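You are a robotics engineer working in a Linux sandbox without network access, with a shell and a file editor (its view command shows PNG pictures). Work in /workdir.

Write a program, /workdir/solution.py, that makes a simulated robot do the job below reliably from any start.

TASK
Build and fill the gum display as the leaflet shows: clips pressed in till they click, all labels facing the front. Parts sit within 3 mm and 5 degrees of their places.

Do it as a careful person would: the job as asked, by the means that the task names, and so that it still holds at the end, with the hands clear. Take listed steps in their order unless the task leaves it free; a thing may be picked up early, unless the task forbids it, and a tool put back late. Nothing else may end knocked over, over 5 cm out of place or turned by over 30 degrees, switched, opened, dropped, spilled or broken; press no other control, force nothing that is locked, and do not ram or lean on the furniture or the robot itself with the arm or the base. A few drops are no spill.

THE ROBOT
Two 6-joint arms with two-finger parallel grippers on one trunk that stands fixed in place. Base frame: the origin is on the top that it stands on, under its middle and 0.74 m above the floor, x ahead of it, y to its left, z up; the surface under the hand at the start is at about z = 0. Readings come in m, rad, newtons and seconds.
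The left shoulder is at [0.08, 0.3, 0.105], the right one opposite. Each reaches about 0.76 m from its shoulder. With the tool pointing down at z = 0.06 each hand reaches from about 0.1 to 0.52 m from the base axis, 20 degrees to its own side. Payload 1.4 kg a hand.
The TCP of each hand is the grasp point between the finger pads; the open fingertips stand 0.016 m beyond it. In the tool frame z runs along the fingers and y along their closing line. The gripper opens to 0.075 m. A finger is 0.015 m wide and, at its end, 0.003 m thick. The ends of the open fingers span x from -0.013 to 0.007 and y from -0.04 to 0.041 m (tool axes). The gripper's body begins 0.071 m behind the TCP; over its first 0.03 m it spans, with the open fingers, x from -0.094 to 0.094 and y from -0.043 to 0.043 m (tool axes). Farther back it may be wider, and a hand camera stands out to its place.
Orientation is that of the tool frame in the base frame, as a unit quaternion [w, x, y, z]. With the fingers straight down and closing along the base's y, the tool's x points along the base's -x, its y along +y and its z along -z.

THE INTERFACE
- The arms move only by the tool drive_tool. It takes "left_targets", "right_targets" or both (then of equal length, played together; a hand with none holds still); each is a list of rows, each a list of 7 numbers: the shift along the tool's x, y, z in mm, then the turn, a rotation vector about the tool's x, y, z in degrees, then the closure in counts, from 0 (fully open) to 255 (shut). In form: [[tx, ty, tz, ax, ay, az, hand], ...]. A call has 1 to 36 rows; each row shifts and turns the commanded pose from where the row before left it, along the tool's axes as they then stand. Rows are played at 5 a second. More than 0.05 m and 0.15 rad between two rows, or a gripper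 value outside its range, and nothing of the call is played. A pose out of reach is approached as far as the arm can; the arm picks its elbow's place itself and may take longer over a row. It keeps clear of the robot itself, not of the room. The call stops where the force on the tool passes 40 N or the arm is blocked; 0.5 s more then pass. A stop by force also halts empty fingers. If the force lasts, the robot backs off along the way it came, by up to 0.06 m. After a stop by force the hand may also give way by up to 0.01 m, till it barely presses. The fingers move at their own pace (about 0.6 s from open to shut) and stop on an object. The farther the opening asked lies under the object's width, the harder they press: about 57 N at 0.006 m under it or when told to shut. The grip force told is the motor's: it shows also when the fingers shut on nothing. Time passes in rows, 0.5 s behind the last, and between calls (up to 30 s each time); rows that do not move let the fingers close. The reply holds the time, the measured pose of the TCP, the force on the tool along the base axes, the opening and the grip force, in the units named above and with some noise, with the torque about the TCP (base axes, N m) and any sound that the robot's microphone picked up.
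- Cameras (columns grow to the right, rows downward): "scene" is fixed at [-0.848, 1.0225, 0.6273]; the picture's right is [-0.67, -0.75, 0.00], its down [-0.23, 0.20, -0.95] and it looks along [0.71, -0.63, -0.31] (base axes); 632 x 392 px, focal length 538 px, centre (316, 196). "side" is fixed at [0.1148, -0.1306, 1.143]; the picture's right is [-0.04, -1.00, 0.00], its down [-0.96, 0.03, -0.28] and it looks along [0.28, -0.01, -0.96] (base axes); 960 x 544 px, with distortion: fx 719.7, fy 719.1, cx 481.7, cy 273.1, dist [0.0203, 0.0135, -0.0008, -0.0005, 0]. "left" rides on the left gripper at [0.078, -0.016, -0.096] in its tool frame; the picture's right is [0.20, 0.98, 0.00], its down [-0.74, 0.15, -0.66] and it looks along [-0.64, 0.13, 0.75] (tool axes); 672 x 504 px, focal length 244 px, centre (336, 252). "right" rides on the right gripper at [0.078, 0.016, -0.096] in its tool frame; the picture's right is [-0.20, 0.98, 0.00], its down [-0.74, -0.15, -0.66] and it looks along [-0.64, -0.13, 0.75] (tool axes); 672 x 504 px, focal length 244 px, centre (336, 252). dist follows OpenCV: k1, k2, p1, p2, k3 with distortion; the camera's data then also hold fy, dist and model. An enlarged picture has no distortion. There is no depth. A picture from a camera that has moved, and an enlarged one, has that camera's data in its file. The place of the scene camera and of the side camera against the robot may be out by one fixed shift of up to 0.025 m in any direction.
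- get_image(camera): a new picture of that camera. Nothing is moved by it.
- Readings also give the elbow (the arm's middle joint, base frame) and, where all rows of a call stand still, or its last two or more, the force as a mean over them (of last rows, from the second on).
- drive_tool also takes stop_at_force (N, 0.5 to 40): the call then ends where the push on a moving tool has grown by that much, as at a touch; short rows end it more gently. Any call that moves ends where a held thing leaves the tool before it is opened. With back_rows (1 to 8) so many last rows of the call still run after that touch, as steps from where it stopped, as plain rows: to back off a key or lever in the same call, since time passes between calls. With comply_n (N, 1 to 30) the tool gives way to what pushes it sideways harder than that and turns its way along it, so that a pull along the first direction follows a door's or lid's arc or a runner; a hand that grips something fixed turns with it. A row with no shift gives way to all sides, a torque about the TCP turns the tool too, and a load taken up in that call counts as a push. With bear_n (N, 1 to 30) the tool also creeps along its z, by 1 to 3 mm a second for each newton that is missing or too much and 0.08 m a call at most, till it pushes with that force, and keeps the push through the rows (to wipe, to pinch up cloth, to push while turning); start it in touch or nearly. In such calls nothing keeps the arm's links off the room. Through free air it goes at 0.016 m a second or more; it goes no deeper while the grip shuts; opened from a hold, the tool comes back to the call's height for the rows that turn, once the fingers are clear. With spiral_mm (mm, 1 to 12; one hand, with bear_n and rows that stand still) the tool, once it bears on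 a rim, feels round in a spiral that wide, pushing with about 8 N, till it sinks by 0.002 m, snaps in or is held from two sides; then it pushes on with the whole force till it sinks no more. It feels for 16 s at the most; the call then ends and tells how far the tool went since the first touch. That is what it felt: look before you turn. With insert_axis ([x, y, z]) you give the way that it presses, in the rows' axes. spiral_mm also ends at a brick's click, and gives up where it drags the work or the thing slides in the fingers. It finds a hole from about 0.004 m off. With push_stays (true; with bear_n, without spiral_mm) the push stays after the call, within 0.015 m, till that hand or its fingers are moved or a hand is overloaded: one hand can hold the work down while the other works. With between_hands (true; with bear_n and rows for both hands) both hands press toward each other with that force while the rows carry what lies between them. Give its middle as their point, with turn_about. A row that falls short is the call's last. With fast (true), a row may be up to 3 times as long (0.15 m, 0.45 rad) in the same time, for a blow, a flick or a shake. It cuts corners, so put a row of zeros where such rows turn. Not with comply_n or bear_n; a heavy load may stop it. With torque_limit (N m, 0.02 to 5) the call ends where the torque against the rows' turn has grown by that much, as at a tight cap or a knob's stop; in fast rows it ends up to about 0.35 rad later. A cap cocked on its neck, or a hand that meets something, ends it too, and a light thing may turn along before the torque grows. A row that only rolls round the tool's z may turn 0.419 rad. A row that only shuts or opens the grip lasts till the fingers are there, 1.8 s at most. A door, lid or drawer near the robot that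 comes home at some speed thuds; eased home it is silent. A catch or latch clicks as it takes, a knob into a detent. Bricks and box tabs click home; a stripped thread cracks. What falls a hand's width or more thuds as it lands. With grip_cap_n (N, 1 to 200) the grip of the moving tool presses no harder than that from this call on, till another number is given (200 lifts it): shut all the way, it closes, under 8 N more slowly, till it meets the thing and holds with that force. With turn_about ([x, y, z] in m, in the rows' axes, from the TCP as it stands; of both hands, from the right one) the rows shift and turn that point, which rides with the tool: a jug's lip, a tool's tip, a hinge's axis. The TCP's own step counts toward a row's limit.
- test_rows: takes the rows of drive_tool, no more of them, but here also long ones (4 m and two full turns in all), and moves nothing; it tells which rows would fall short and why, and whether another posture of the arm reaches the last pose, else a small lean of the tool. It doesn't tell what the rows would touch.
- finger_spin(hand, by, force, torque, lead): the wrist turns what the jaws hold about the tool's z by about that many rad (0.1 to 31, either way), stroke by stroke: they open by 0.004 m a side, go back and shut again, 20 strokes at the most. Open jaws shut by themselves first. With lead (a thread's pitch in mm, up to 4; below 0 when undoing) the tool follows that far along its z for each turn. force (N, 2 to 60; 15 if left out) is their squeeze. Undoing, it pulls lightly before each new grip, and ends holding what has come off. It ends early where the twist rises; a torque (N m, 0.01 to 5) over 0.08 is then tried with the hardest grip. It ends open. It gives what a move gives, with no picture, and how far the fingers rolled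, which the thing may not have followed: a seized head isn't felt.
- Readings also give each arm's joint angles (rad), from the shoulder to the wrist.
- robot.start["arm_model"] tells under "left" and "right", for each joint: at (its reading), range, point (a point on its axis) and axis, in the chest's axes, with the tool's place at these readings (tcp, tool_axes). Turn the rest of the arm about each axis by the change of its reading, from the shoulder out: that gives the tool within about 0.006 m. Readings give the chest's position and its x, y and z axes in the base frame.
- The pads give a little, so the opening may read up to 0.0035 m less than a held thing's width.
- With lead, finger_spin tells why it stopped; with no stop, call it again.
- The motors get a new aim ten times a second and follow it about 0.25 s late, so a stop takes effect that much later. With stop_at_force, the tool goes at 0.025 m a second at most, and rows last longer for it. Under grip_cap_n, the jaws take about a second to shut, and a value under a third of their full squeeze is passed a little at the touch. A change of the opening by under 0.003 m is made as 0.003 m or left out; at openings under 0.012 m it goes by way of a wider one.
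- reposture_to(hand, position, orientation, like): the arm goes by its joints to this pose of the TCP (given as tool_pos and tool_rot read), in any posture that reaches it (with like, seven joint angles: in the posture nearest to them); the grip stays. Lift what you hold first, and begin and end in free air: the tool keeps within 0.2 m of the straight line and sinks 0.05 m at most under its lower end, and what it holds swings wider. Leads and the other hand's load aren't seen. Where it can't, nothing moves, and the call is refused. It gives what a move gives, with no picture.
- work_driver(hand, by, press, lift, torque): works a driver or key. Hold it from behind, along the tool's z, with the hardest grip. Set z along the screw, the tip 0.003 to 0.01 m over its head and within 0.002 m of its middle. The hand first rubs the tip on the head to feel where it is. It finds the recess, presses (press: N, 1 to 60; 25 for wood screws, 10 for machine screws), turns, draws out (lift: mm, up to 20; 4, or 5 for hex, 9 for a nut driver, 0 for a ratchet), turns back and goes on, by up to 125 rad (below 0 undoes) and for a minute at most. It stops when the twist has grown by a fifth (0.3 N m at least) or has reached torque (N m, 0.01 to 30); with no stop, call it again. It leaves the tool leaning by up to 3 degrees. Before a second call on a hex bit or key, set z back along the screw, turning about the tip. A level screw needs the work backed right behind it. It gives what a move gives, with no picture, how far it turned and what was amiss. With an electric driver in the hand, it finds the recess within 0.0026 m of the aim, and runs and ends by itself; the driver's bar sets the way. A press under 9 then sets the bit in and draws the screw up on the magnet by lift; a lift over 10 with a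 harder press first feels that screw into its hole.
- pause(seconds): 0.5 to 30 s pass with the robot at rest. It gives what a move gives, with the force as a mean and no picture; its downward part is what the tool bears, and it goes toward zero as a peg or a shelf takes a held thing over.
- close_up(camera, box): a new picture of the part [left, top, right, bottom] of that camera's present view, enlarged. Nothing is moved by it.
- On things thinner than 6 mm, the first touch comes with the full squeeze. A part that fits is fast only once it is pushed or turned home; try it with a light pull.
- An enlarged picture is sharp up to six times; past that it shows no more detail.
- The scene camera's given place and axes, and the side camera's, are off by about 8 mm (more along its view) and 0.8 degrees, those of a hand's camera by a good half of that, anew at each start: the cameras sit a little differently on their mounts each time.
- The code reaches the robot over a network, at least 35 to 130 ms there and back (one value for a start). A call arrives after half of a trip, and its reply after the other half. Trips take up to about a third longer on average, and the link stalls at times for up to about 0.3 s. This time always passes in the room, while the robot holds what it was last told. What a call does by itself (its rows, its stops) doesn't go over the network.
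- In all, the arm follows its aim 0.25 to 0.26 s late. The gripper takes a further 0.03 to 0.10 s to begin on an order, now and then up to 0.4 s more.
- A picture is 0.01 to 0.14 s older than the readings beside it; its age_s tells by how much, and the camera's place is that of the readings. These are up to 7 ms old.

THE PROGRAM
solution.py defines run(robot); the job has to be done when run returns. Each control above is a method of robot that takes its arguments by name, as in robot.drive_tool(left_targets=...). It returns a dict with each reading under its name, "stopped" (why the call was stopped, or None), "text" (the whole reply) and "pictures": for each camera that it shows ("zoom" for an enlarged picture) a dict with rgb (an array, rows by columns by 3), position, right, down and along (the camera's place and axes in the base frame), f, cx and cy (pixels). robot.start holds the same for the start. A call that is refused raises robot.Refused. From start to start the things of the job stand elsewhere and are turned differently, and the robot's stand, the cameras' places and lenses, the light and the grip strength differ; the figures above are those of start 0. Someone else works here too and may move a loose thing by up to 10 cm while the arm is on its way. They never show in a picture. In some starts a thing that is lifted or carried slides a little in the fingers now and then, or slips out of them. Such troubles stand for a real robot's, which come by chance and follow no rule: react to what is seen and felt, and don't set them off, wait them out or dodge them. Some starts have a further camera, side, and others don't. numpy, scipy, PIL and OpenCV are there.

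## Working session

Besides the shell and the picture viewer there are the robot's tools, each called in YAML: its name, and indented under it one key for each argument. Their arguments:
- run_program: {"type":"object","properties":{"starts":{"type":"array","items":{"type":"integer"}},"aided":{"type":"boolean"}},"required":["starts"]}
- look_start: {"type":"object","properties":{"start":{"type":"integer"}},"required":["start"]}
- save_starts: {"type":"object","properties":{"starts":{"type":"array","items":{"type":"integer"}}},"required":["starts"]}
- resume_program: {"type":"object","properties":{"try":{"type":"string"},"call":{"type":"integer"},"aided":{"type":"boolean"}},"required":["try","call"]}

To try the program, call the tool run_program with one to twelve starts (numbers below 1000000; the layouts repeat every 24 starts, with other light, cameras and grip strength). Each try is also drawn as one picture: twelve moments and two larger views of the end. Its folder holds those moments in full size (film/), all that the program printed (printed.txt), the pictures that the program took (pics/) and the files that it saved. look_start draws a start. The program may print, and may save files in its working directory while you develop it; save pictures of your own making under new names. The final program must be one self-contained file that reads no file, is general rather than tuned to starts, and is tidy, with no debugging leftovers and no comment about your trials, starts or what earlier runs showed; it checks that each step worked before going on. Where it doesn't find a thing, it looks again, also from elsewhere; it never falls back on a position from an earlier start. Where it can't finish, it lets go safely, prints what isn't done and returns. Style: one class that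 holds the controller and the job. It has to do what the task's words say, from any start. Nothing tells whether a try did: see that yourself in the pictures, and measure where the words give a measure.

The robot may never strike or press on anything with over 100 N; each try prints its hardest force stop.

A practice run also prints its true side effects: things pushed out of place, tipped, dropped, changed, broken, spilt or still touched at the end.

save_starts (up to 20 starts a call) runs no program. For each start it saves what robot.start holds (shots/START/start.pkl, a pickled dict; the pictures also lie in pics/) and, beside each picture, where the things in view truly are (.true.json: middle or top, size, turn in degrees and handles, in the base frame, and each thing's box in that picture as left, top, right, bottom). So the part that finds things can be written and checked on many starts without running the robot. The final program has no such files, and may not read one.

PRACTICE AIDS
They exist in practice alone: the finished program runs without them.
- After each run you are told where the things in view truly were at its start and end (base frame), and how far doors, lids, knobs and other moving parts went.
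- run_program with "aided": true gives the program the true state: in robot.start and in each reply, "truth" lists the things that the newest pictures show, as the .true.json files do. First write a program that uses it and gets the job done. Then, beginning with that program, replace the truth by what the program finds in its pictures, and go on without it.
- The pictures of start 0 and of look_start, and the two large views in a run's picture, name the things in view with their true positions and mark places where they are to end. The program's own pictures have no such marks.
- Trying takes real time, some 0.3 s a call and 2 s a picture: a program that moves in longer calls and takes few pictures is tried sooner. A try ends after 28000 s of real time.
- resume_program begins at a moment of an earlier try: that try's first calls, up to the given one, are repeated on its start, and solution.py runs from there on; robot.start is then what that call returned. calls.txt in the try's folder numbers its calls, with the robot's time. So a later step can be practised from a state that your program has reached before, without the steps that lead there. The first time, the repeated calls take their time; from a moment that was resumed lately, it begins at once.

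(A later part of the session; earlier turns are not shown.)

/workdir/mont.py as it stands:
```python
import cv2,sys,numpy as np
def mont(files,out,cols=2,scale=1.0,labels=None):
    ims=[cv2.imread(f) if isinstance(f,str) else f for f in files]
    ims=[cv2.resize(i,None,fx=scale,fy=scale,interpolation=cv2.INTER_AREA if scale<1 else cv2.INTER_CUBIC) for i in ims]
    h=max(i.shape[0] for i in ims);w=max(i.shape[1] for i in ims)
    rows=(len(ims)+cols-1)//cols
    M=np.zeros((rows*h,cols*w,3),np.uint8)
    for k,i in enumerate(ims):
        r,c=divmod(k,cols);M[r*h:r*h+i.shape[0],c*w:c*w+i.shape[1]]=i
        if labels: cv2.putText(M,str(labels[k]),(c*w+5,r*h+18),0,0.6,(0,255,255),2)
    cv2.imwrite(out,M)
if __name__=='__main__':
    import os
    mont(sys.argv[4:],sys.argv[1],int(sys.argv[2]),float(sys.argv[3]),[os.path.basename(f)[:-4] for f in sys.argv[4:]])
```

View /workdir/v/a.png

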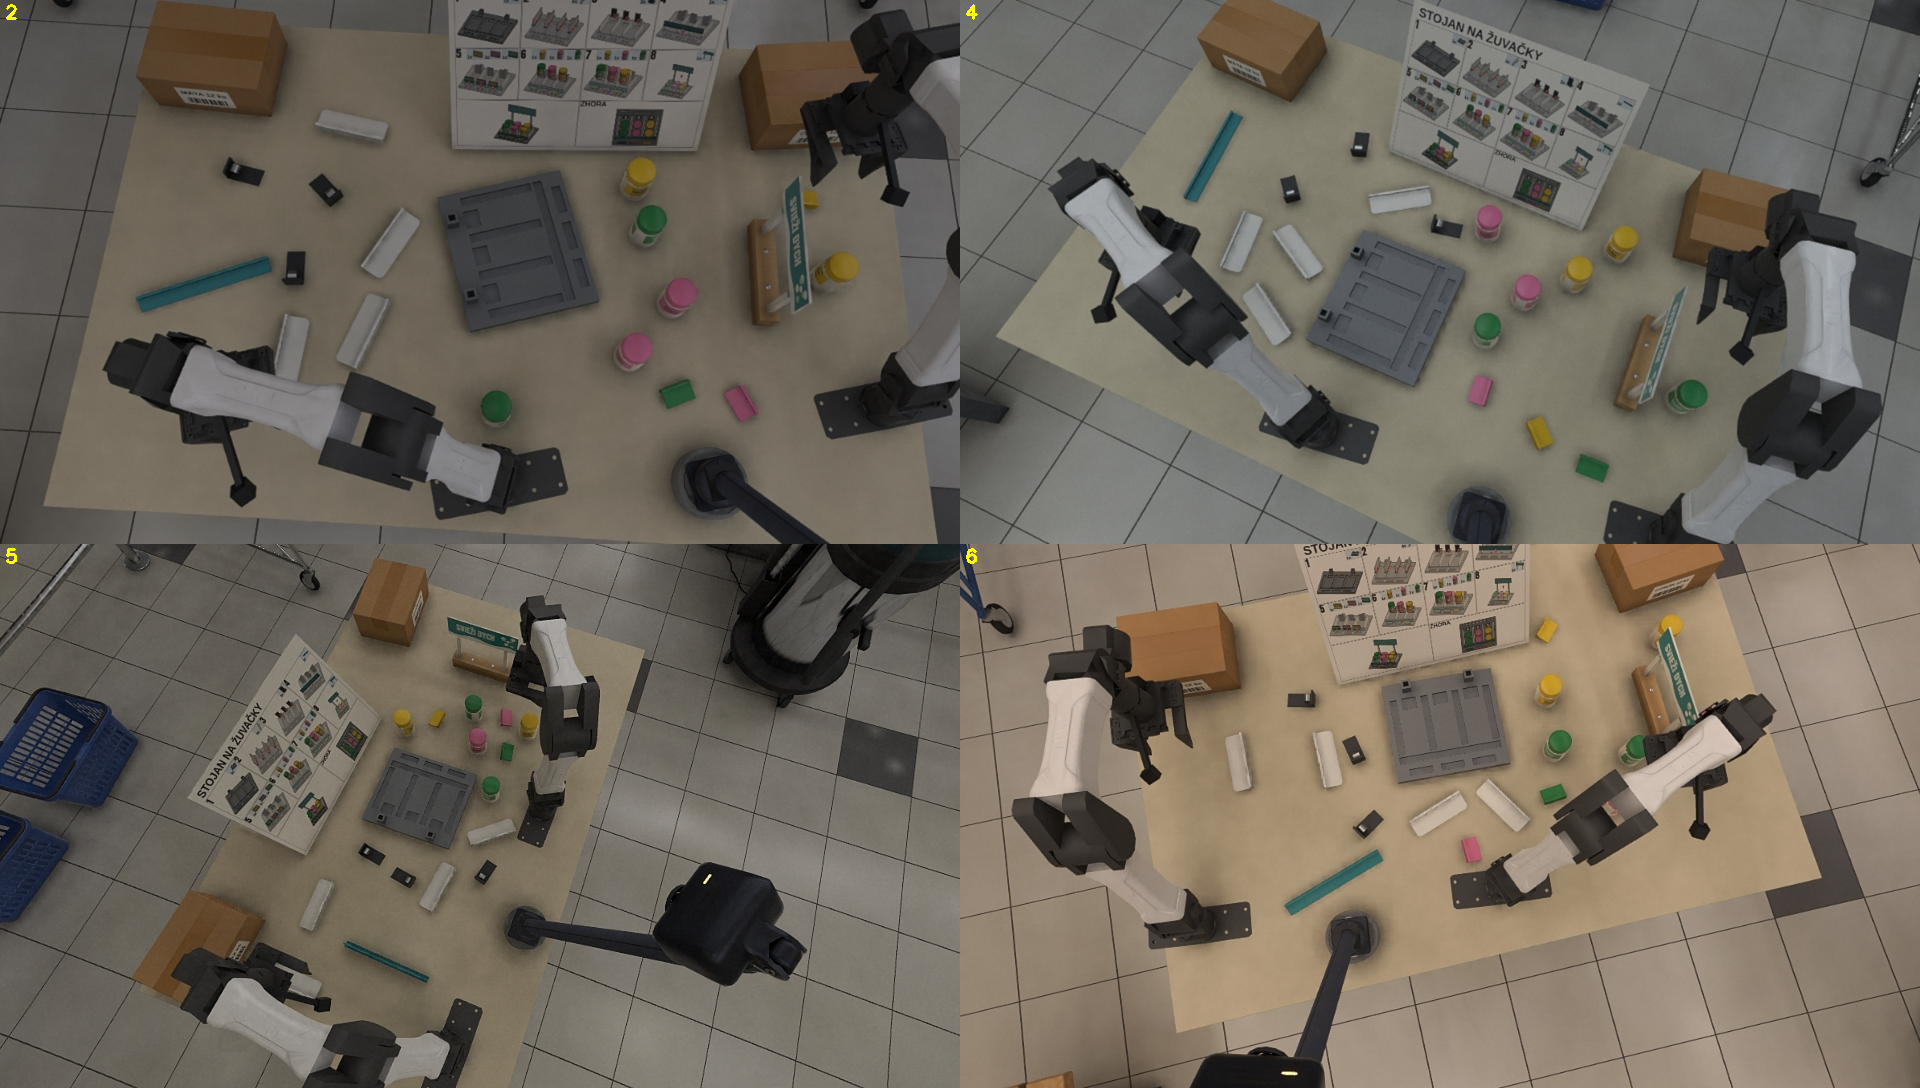

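View /workdir/v/b.png

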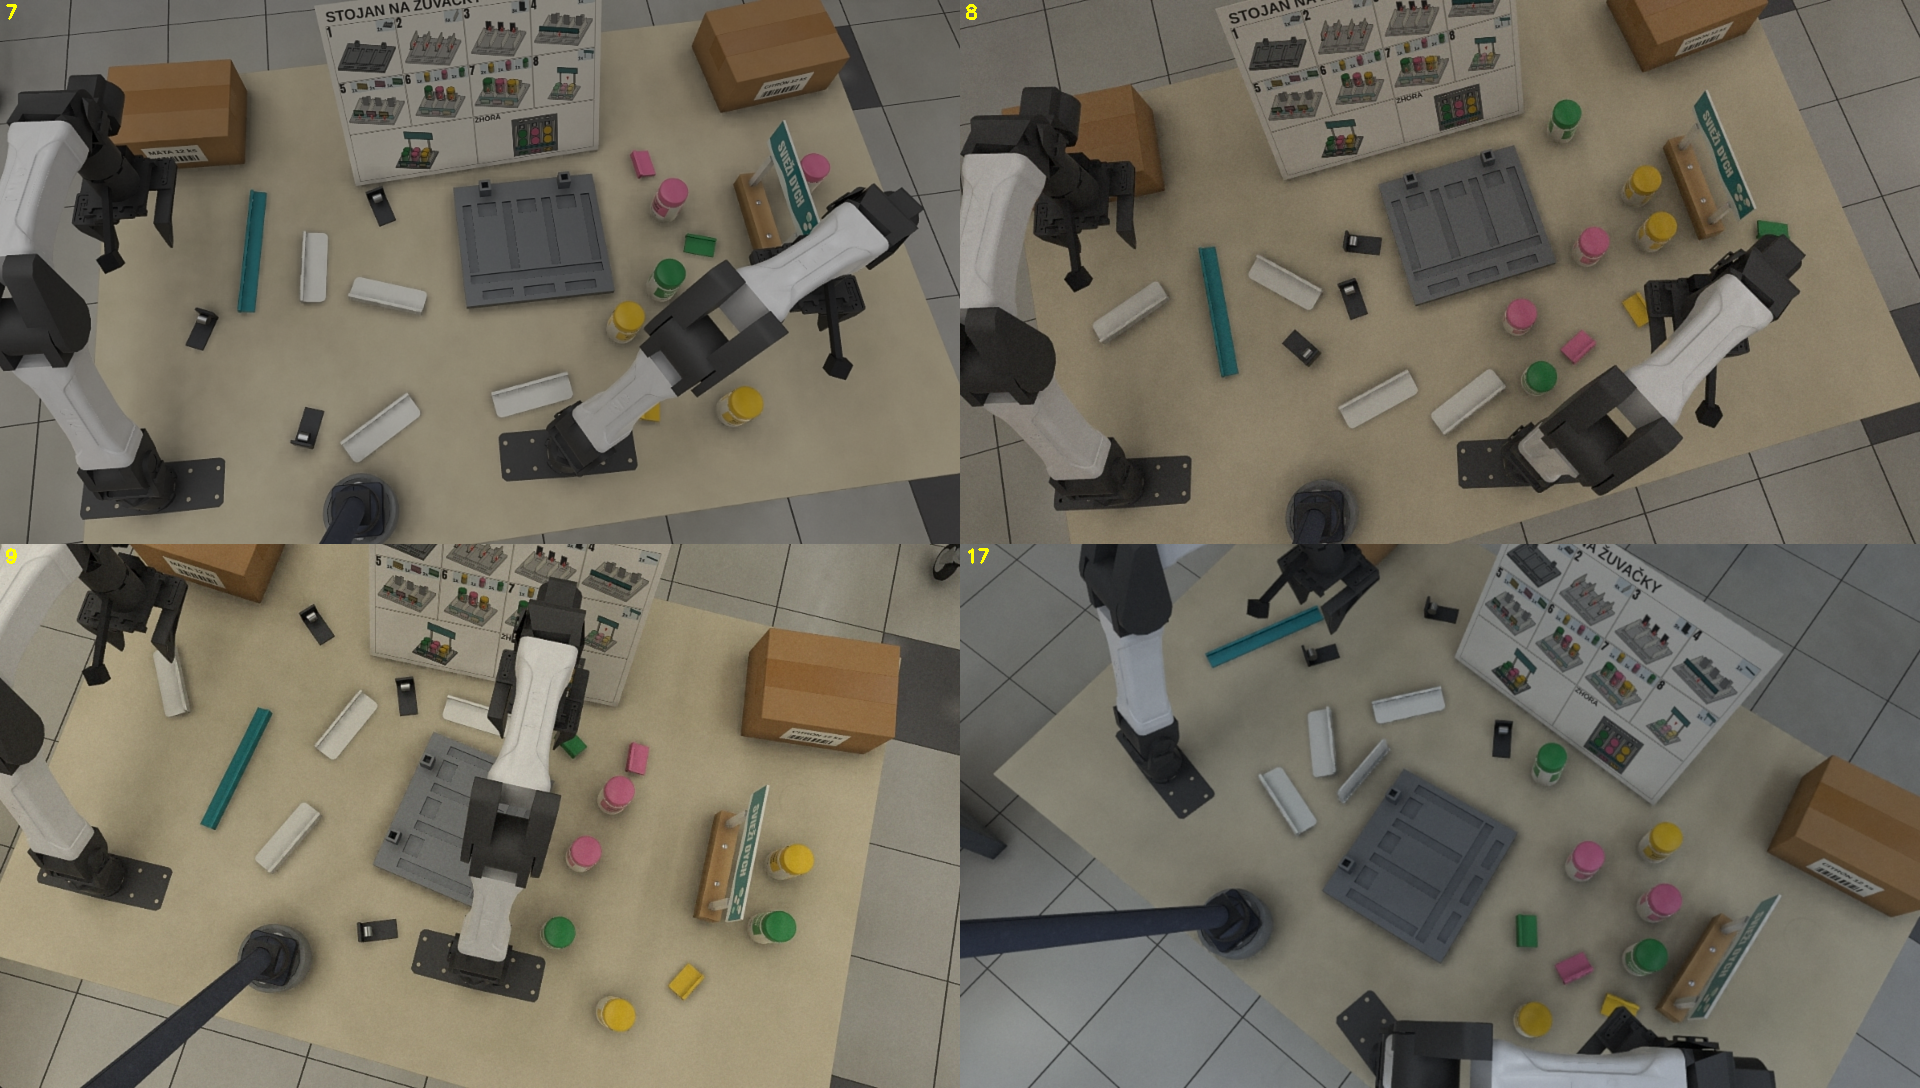

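```bash
cd /workdir; cat > solution.py <<'E'
import numpy as np, time
def run(robot):
    print([m for m in dir(robot) if not m.startswith('_')])
    print(robot.start.get('truth'))
    B=[[270,60,350,135],[340,50,420,125],[405,42,490,118],[475,32,560,108],[280,115,360,190],[350,108,430,180],[412,100,492,172],[478,88,560,160],[330,165,420,225],[445,145,535,205],
       [400,200,596,380],[285,232,370,310],[275,385,400,445],[205,245,265,380],[465,395,505,445],[620,395,665,440],[660,268,700,315],[695,185,815,330],[590,215,690,370]]
    for b in B:
        r=robot.close_up(camera='side',box=b)
        print(b,{k:(v if k!='rgb' else v.shape) for k,v in r['pictures']['zoom'].items()})
    print(r['text'])
    print(r.keys())
    print(r.get('truth'))
E
```

```text
(no output)
```

run_program:
  starts: [0]
  aided: true

```text
start 0: the program ran to its end; ended at 2 s after 19 calls; force stops 0; side effects: none; picture: runs/004_start0/film.png
truly, at the start (base frame, m): display base middle [0.434, -0.169, 0.019], turned -76.0 degrees; mint gum pot middle [0.428, -0.362, 0.038], turned -100.0 degrees; mint gum pot middle [0.33, -0.359, 0.038], turned 28.0 degrees; strawberry gum pot middle [0.18, -0.268, 0.038], turned -176.0 degrees; strawberry gum pot middle [0.64, -0.39, 0.038], turned 76.0 degrees; lemon gum pot middle [0.516, -0.637, 0.038], turned -28.0 degrees; lemon gum pot middle [0.493, -0.428, 0.038], turned -91.0 degrees; header sign middle [0.428, -0.541, 0.089], turned -173.0 degrees; lane divider middle [0.381, -0.003, 0.02], turned -83.0 degrees; lane divider middle [0.293, 0.087, 0.02], turned -83.0 degrees; lane divider middle [0.254, 0.359, 0.005], turned 113.0 degrees; lane divider middle [0.471, 0.106, 0.005], turned -139.0 degrees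; front rail middle [0.409, 0.254, 0.013], turned 18.0 degrees; pusher middle [0.153, -0.065, 0.012], turned -103.0 degrees; mint price ticket middle [0.419, -0.467, 0.004], turned -167.0 degrees; pusher middle [0.232, 0.023, 0.012], turned 86.0 degrees
truly, at the end (base frame, m): display base middle [0.434, -0.169, 0.019], turned -76.0 degrees; mint gum pot middle [0.428, -0.362, 0.038], turned -100.0 degrees; mint gum pot middle [0.33, -0.359, 0.038], turned 28.0 degrees; strawberry gum pot middle [0.18, -0.268, 0.038], turned -176.0 degrees; strawberry gum pot middle [0.64, -0.39, 0.038], turned 76.0 degrees; lemon gum pot middle [0.516, -0.637, 0.038], turned -28.0 degrees; lemon gum pot middle [0.493, -0.428, 0.038], turned -91.0 degrees; header sign middle [0.428, -0.541, 0.089], turned -173.0 degrees; lane divider middle [0.381, -0.003, 0.02], turned -83.0 degrees; lane divider middle [0.293, 0.087, 0.02], turned -83.0 degrees; lane divider middle [0.254, 0.359, 0.005], turned 113.0 degrees; lane divider middle [0.471, 0.106, 0.005], turned -139.0 degrees; front rail middle [0.409, 0.254, 0.013], turned 18.0 degrees; pusher middle [0.153, -0.065, 0.012], turned -103.0 degrees; mint price ticket middle [0.419, -0.467, 0.004], turned -167.0 degrees; pusher middle [0.232, 0.023, 0.012], turned 86.0 degrees
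'cy': 203.7, 'age_s': 0.069, 'rgb': (544, 960, 3)}
3.51 times; it has an f, cx and cy of its own
dict_keys(['stopped', 'text', '3.51 times; it has an f, cx and cy of its own', 'truth', 'pictures'])
[{'name': 'display base', 'centre': [0.434, -0.169, 0.019], 'size': [0.236, 0.212, 0.038], 'yaw': -76.0, 'tilt': 0, 'foot_top_z': [0.0, 0.038]}, {'name': 'mint gum pot', 'centre': [0.428, -0.362, 0.038], 'size': [0.046, 0.046, 0.076], 'yaw': -100.0, 'tilt': 0, 'foot_top_z': [0.0, 0.076]}, {'name': 'mint gum pot', 'centre': [0.33, -0.359, 0.038], 'size': [0.046, 0.046, 0.076], 'yaw': 28.0, 'tilt': 0, 'foot_top_z': [0.0, 0.076]}, {'name': 'strawberry gum pot', 'centre': [0.18, -0.268, 0.038], 'size': [0.046, 0.046, 0.076], 'yaw': -176.0, 'tilt': 0, 'foot_top_z': [0.0, 0.076]}, {'name': 'strawberry gum pot', 'centre': [0.64, -0.39, 0.038], 'size': [0.046, 0.046, 0.076], 'yaw': 76.0, 'tilt': 0, 'foot_top_z': [0.0, 0.076]}, {'name': 'lemon gum pot', 'centre': [0.516, -0.637, 0.038], 'size': [0.046, 0.046, 0.076], 'yaw': -28.0, 'tilt': 0, 'foot_top_z': [0.0, 0.076]}, {'name': 'lemon gum pot', 'centre': [0.493, -0.428, 0.038], 'size': [0.046, 0.046, 0.076], 'yaw': -91.0, 'tilt': 0, 'foot_top_z': [0.0, 0.076]}, {'name': 'header sign', 'centre': [0.428, -0.541, 0.089], 'size': [0.19, 0.01, 0.17], 'yaw': -173.0, 'tilt': 0, 'foot_top_z': [0.004, 0.174]}, {'name': 'lane divider', 'centre': [0.381, -0.003, 0.02], 'size': [0.014, 0.12, 0.04], 'yaw': -83.0, 'tilt': 0, 'foot_top_z': [0.0, 0.04]}, {'name': 'lane divider', 'centre': [0.293, 0.087, 0.02], 'size': [0.014, 0.12, 0.04], 'yaw': -83.0, 'tilt': 0, 'foot_top_z': [0.0, 0.04]}, {'name': 'lane divider', 'centre': [0.254, 0.359, 0.005], 'size': [0.014, 0.12, 0.04], 'yaw': 113.0, 'tilt': 99, 'foot_top_z': [-0.005, 0.015]}, {'name': 'lane divider',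 'centre': [0.471, 0.106, 0.005], 'size': [0.014, 0.12, 0.04], 'yaw': -139.0, 'tilt': 99, 'foot_top_z': [-0.005, 0.015]}, {'name': 'front rail', 'centre': [0.409, 0.254, 0.013], 'size': [0.212, 0.014, 0.026], 'yaw': 18.0, 'tilt': 0, 'foot_top_z': [0.0, 0.026]}, {'name': 'pusher', 'centre': [0.153, -0.065, 0.012], 'size': [0.03, 0.024, 0.058], 'yaw': -103.0, 'tilt': 90, 'foot_top_z': [0.0, 0.024]}, {'name': 'mint price ticket', 'centre': [0.419, -0.467, 0.004], 'size': [0.048, 0.014, 0.031], 'yaw': -167.0, 'tilt': 103, 'foot_top_z': [-0.006, 0.015]}, {'name': 'pusher', 'centre': [0.232, 0.023, 0.012], 'size': [0.03, 0.024, 0.058], 'yaw': 86.0, 'tilt': 90, 'foot_top_z': [0.0, 0.024]}]
```

```bash
cd /workdir; ls runs/004_start0 runs/004_start0/pics runs/004_start0/film; head -c 1500 runs/004_start0/printed.txt | head -1; sed -n 3,4p runs/004_start0/printed.txt; cat runs/004_start0/calls.txt | head -5; python3 -c "
from mont import *
import glob
F=sorted(glob.glob('runs/004_start0/pics/*zoom*.png'))
print(len(F))
def c(f):
    i=cv2.imread(f); return i[:,150:810]
mont([c(f) for f in F[:6]],'v/a.png',3)
mont([c(f) for f in F[6:10]],'v/b.png',2)
"
```

```text
runs/004_start0:
calls.txt
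film
film.png
pics
printed.txt
solution.py

runs/004_start0/film:
00_0s.png
01_0s.png
02_0s.png
03_0s.png
04_0s.png
05_0s.png
06_2s.png
07_2s.png
08_2s.png
09_2s.png
10_2s.png
11_2s.png

runs/004_start0/pics:
000_left.json
000_left.png
000_right.json
000_right.png
000_scene.json
000_scene.png
000_side.json
000_side.png
001_zoom.json
001_zoom.png
002_zoom.json
002_zoom.png
003_zoom.json
003_zoom.png
004_zoom.json
004_zoom.png
005_zoom.json
005_zoom.png
006_zoom.json
006_zoom.png
007_zoom.json
007_zoom.png
008_zoom.json
008_zoom.png
009_zoom.json
009_zoom.png
010_zoom.json
010_zoom.png
011_zoom.json
011_zoom.png
012_zoom.json
012_zoom.png
013_zoom.json
013_zoom.png
014_zoom.json
014_zoom.png
015_zoom.json
015_zoom.png
016_zoom.json
016_zoom.png
017_zoom.json
017_zoom.png
018_zoom.json
018_zoom.png
019_zoom.json
019_zoom.png
['Refused', 'start']
[270, 60, 350, 135] {'position': array([ 0.1148, -0.1306,  1.143 ]), 'right': array([-0.036 , -0.9994,  0.    ]), 'down': array([-0.9588,  0.0345, -0.2821]), 'along': array([ 0.2819, -0.0102, -0.9594]), 'f': 5231.6, 'cx': 1723.7, 'cy': 1544.5, 'age_s': 0.096, 'rgb': (544, 960, 3)}
[340, 50, 420, 125] {'position': array([ 0.1148, -0.1306,  1.143 ]), 'right': array([-0.036 , -0.9994,  0.    ]), 'down': array([-0.9588,  0.0345, -0.2821]), 'along': array([ 0.2819, -0.0102, -0.9594]), 'f': 5237.2, 'cx': 1217.7, 'cy': 1619.7, 'age_s': 0.053, 'rgb': (544, 960, 3)}
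1 0.1 s close_up
2 0.2 s close_up
3 0.3 s close_up
4 0.4 s close_up
5 0.5 s close_up
19
```

View /workdir/v/a.png

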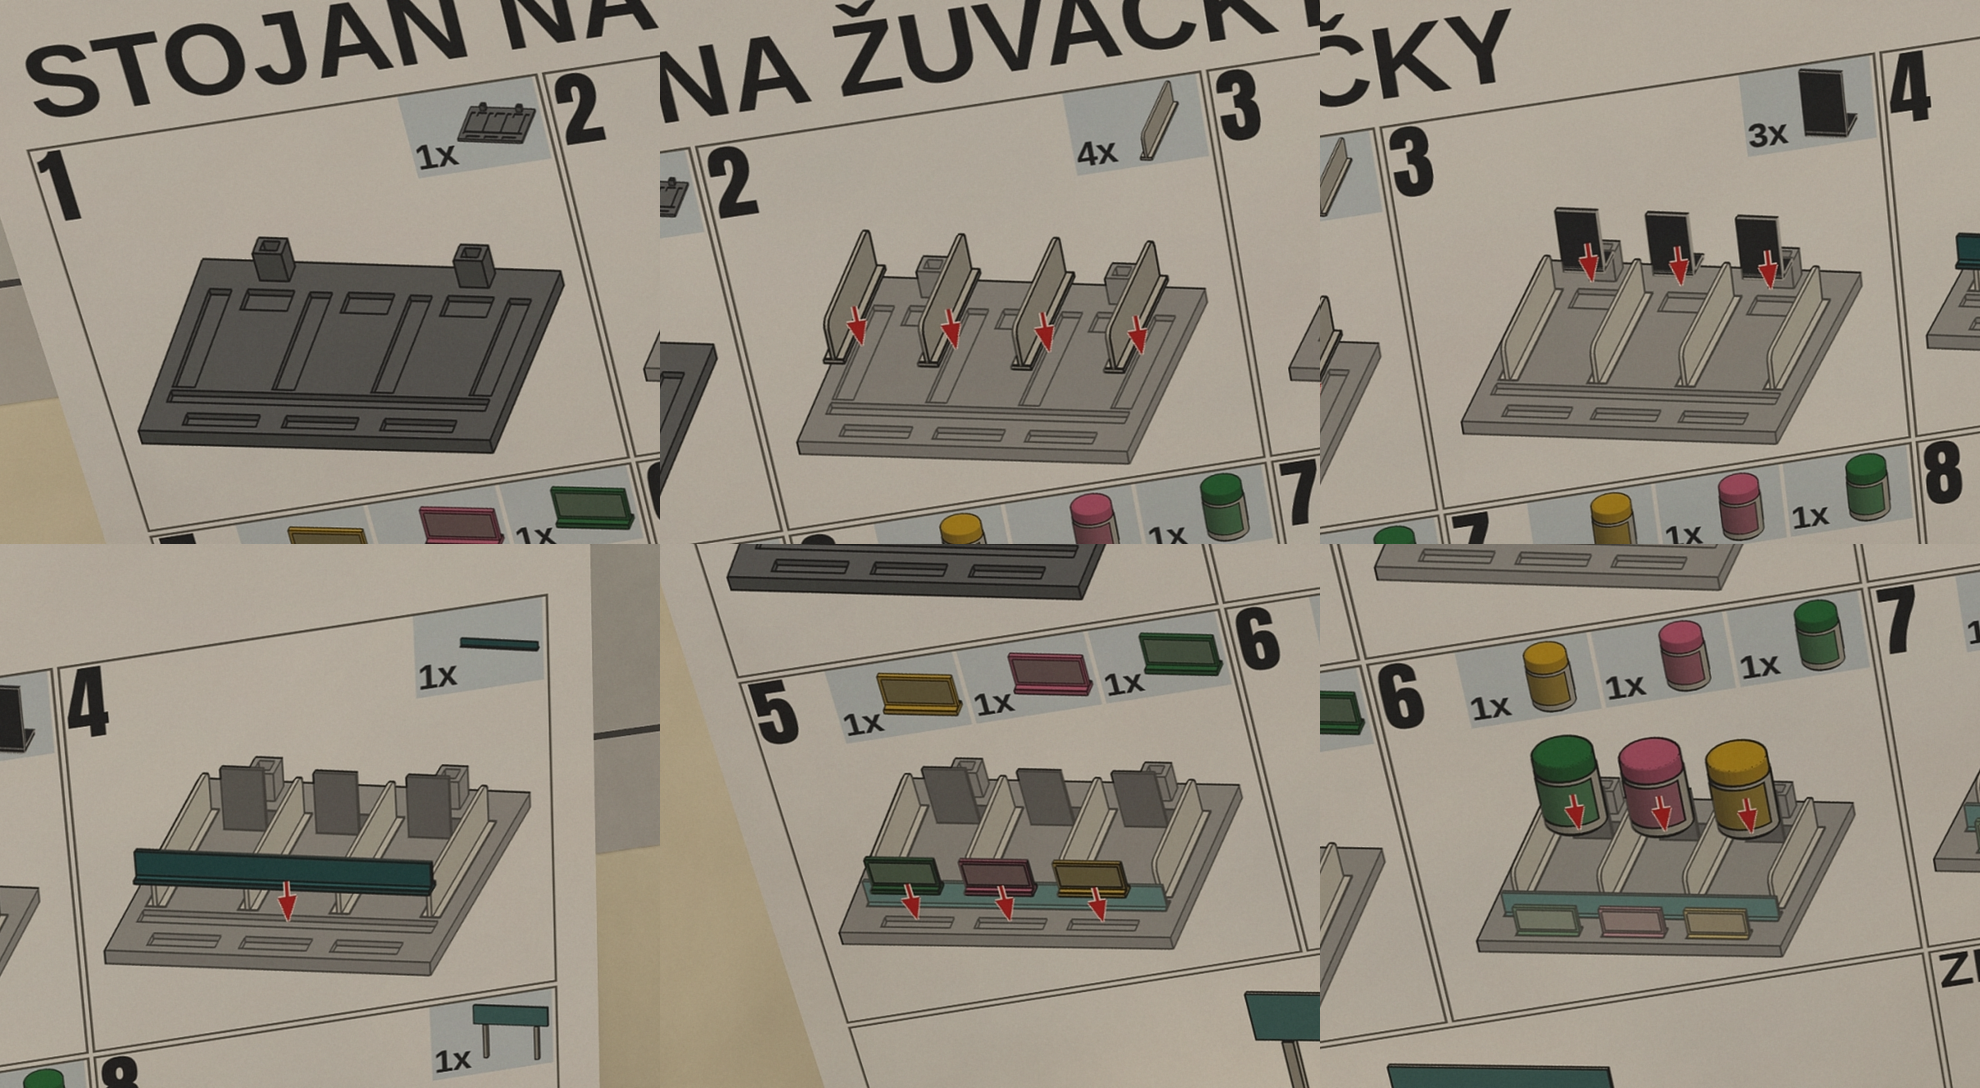

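View /workdir/v/b.png

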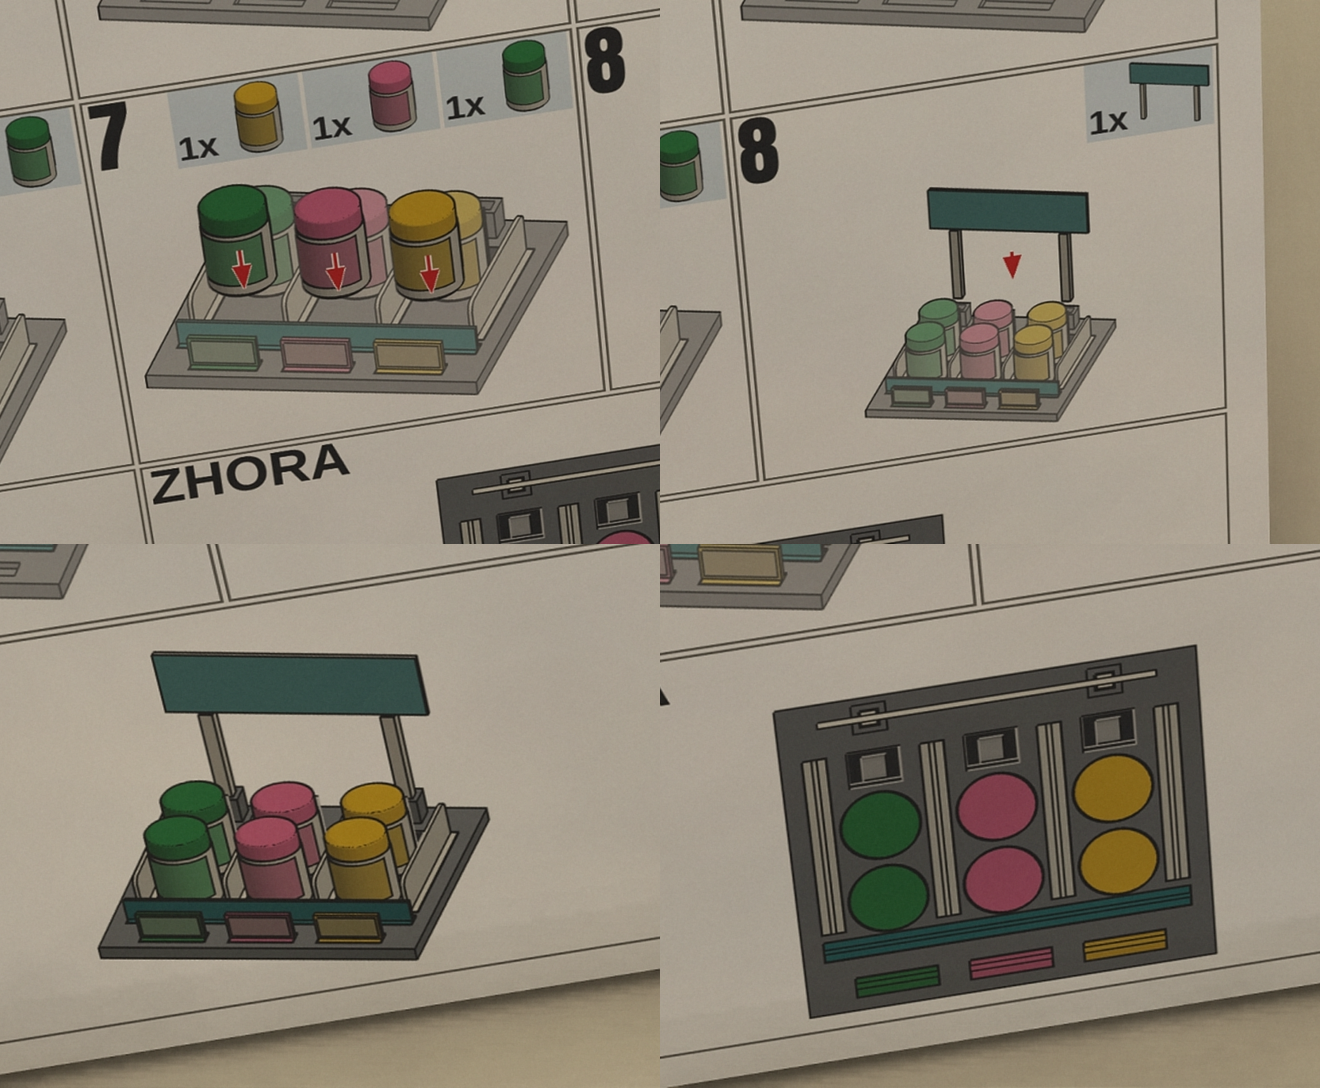

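```bash
cd /workdir; python3 -c "
from mont import *
import glob
F=sorted(glob.glob('runs/004_start0/pics/*zoom*.png'))
mont(F[10:14],'v/a.png',2)
def c(f):
    i=cv2.imread(f); return i[:,150:810]
mont([c(f) for f in F[14:19]],'v/b.png',3)
"
```

```text
(no output)
```

View /workdir/v/a.png

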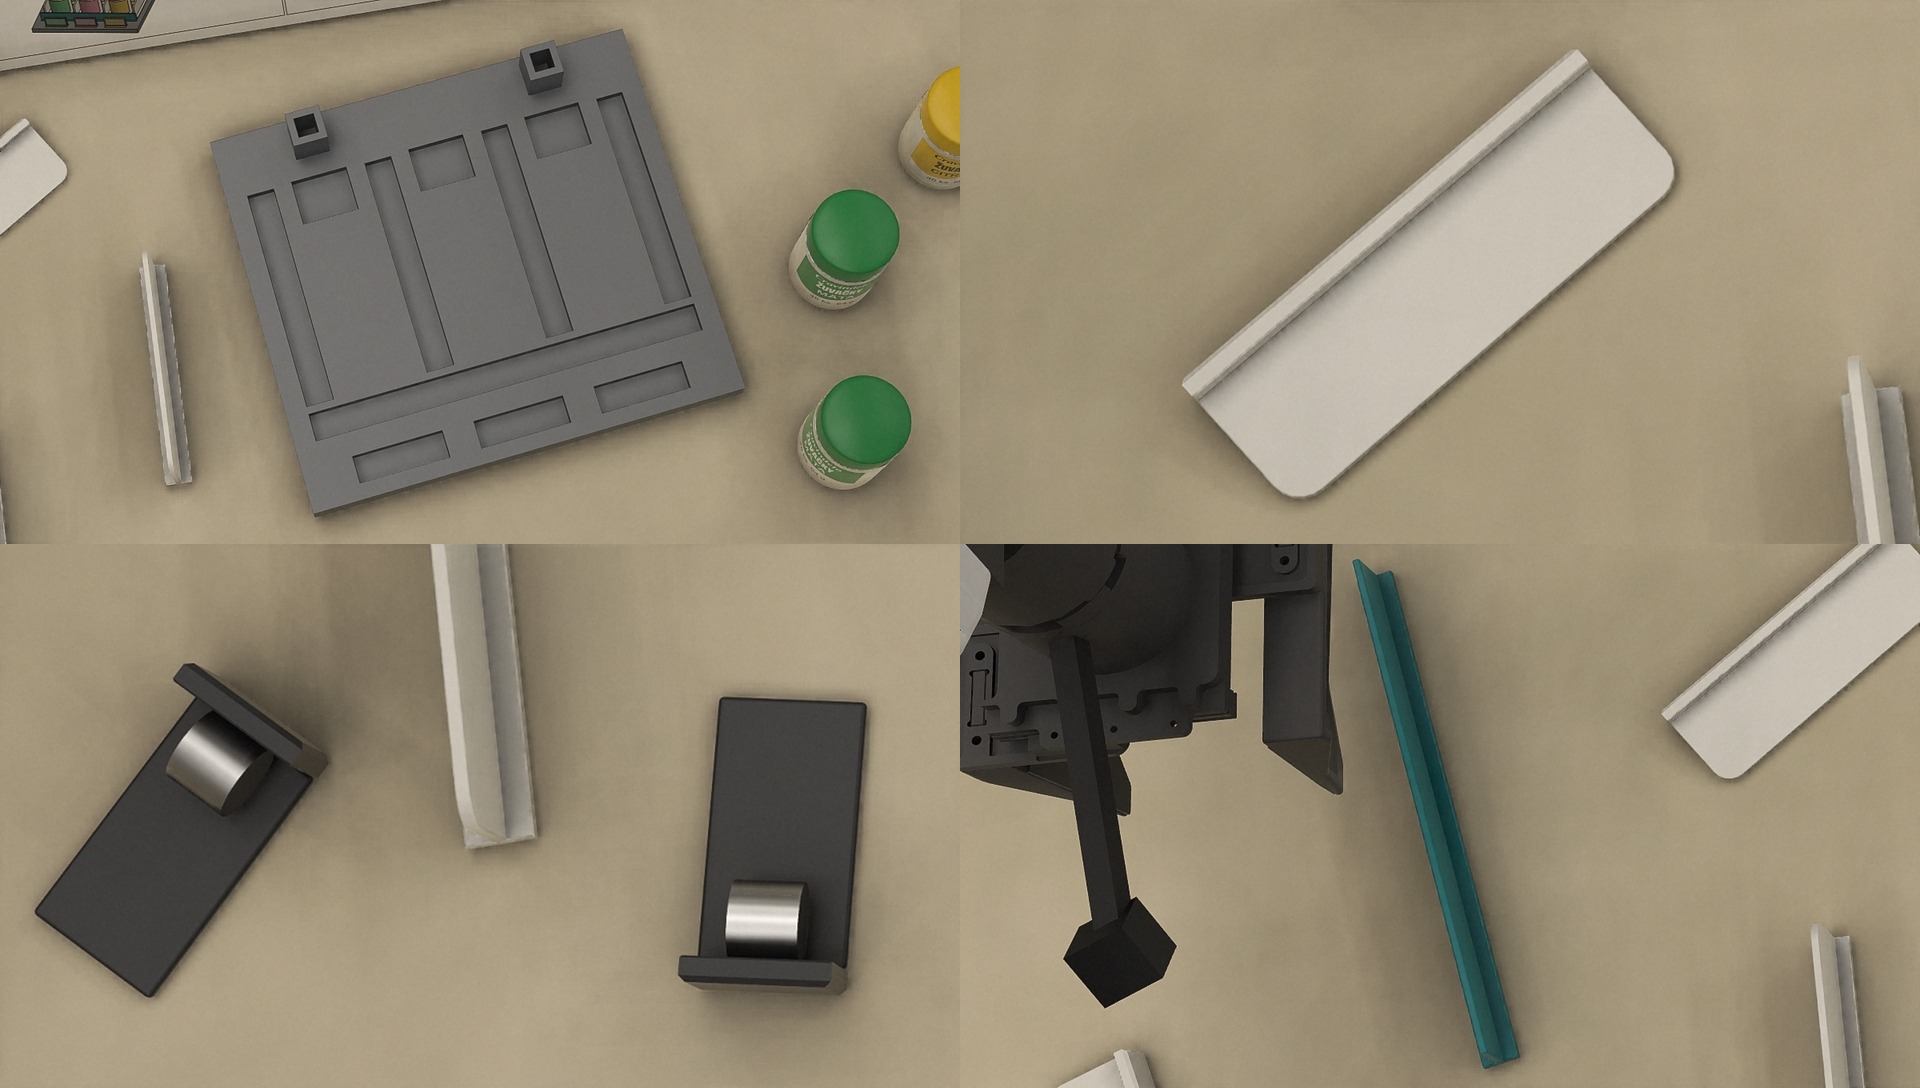

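View /workdir/v/b.png

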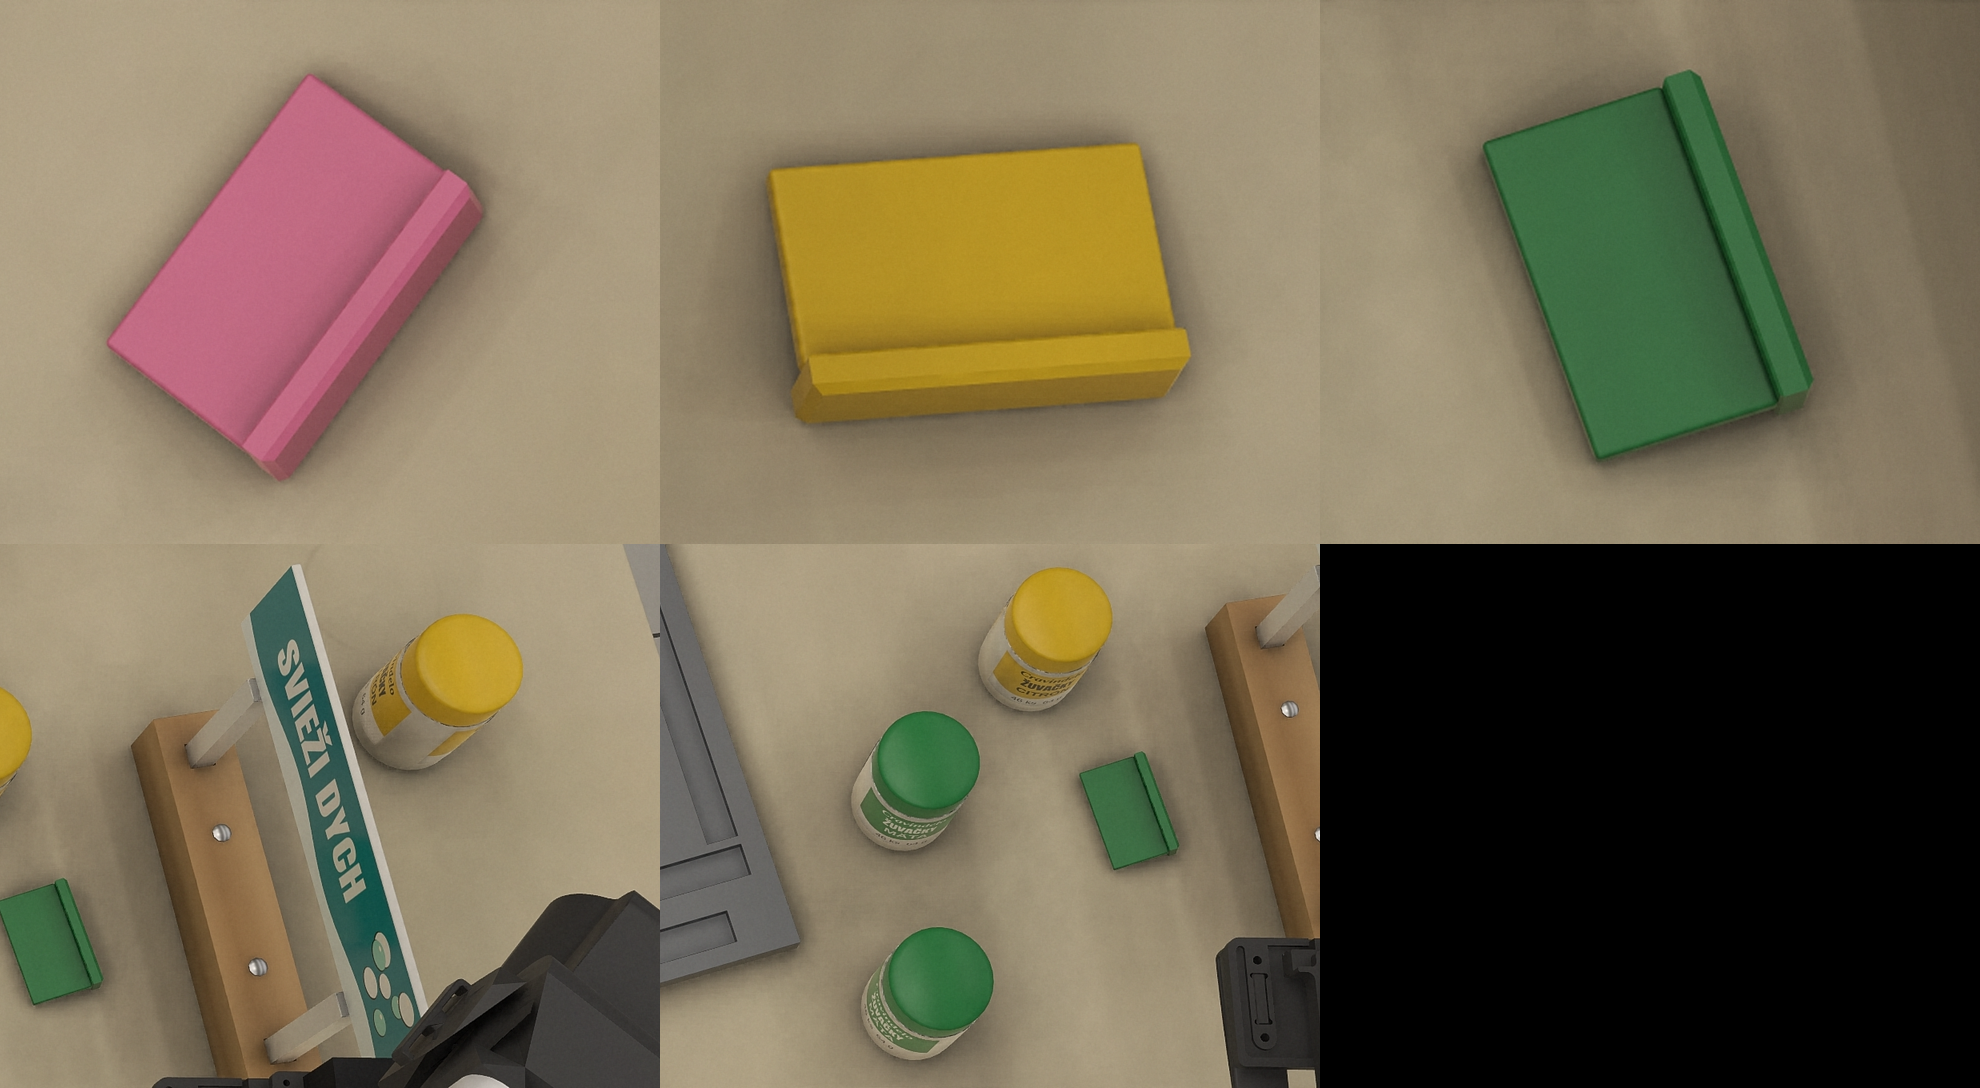

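View /workdir/runs/004_start0/film.png

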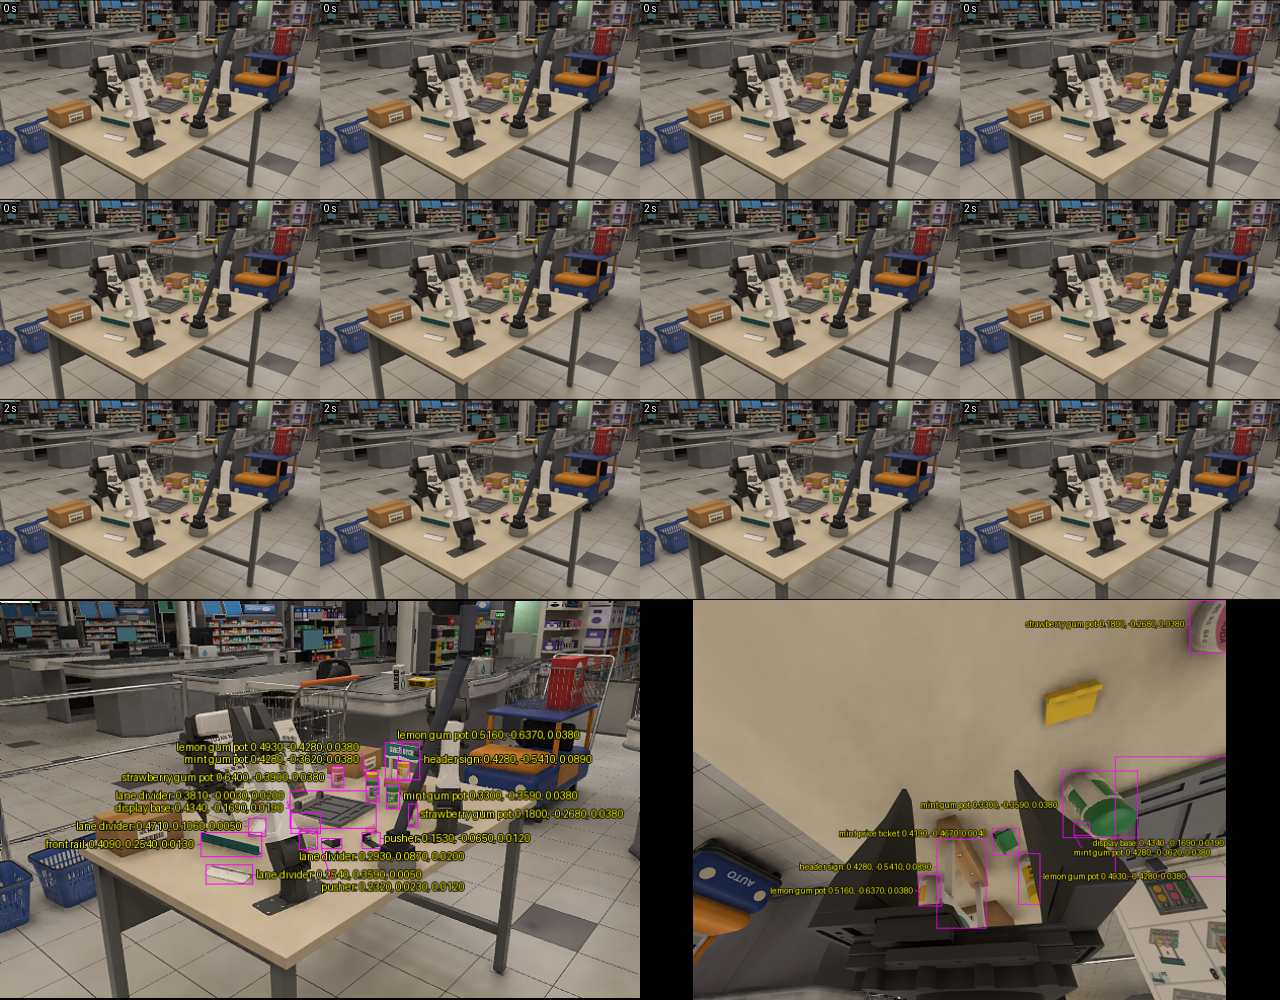

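```bash
cd /workdir; cat > kin0.py <<'E'
import pickle,numpy as np
from scipy.spatial.transform import Rotation as R
np.set_printoptions(precision=4,suppress=True,linewidth=170)
def scr(p,a,t):
    T=np.eye(4);T[:3,:3]=R.from_rotvec(np.array(a)/np.linalg.norm(a)*t).as_matrix();T[:3,3]=p-T[:3,:3]@p;return T
for h in ('left','right'):
    out=[]
    for s in range(40):
        d=pickle.load(open(f'shots/{s}/start.pkl','rb'));m=d['arm_model'][h]
        q0=[0,0,0,np.pi/2,np.pi/2,np.pi/2,0]
        T=np.eye(4);P=[];A=[]
        for j in (0,1,3,4,5,6):
            p=np.array(m['point'][j]);a=np.array(m['axis'][j])
            P.append(T[:3,:3]@p+T[:3,3]);A.append(T[:3,:3]@a)
            T=T@scr(p,a,q0[j]-m['at'][j])
        tcp=T[:3,:3]@m['tcp']+T[:3,3];ax=(T[:3,:3]@np.array(m['tool_axes']).T).T
        out.append(np.vstack([P,A,tcp,ax]))
    out=np.array(out);print(h);print(np.hstack([out.mean(0),out.std(0)]))
E
python3 kin0.py; python3 -c "
from mont import *
mont([f'shots/{s}/pics/000_side.png' for s in range(10,40)],'v/a.png',5,0.4,range(10,40))"
```

```text
left
[[ 0.06    0.3    -0.0409  0.      0.      0.    ]
 [ 0.08    0.2999  0.      0.      0.      0.    ]
 [ 0.08    0.3     0.264   0.      0.      0.    ]
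 [ 0.325   0.3     0.324   0.      0.      0.    ]
 [ 0.3645  0.3     0.25    0.      0.      0.    ]
 [ 0.325   0.3     0.2147  0.      0.      0.    ]
 [ 0.      0.     -1.      0.      0.      0.    ]
 [-0.      1.      0.      0.0001  0.      0.    ]
 [-0.      1.      0.      0.0001  0.      0.    ]
 [-0.      1.     -0.      0.0001  0.      0.    ]
 [ 1.      0.     -0.      0.      0.0001  0.0001]
 [ 0.      0.      1.      0.0001  0.0001  0.    ]
 [ 0.281   0.3     0.0837  0.      0.      0.    ]
 [-1.     -0.      0.      0.      0.0001  0.0001]
 [-0.      1.      0.      0.0001  0.      0.0001]
 [-0.     -0.     -1.      0.0001  0.0001  0.    ]]
right
[[ 0.06   -0.3    -0.0409  0.      0.      0.    ]
 [ 0.08   -0.3     0.      0.      0.      0.    ]
 [ 0.08   -0.3     0.264   0.      0.      0.    ]
 [ 0.325  -0.3     0.324   0.      0.      0.    ]
 [ 0.3645 -0.3     0.25    0.      0.      0.    ]
 [ 0.325  -0.3     0.2147  0.      0.      0.    ]
 [ 0.      0.      1.      0.      0.      0.    ]
 [ 0.      1.      0.      0.0001  0.      0.    ]
 [ 0.      1.     -0.      0.0001  0.      0.    ]
 [ 0.      1.      0.      0.0001  0.      0.    ]
 [-1.      0.      0.      0.      0.0001  0.0001]
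 [-0.     -0.     -1.      0.0001  0.0001  0.    ]
 [ 0.281  -0.3     0.0837  0.      0.      0.    ]
 [-1.     -0.      0.      0.      0.0001  0.0001]
 [-0.      1.     -0.      0.0001  0.      0.0001]
 [-0.     -0.     -1.      0.0001  0.0001  0.    ]]
```

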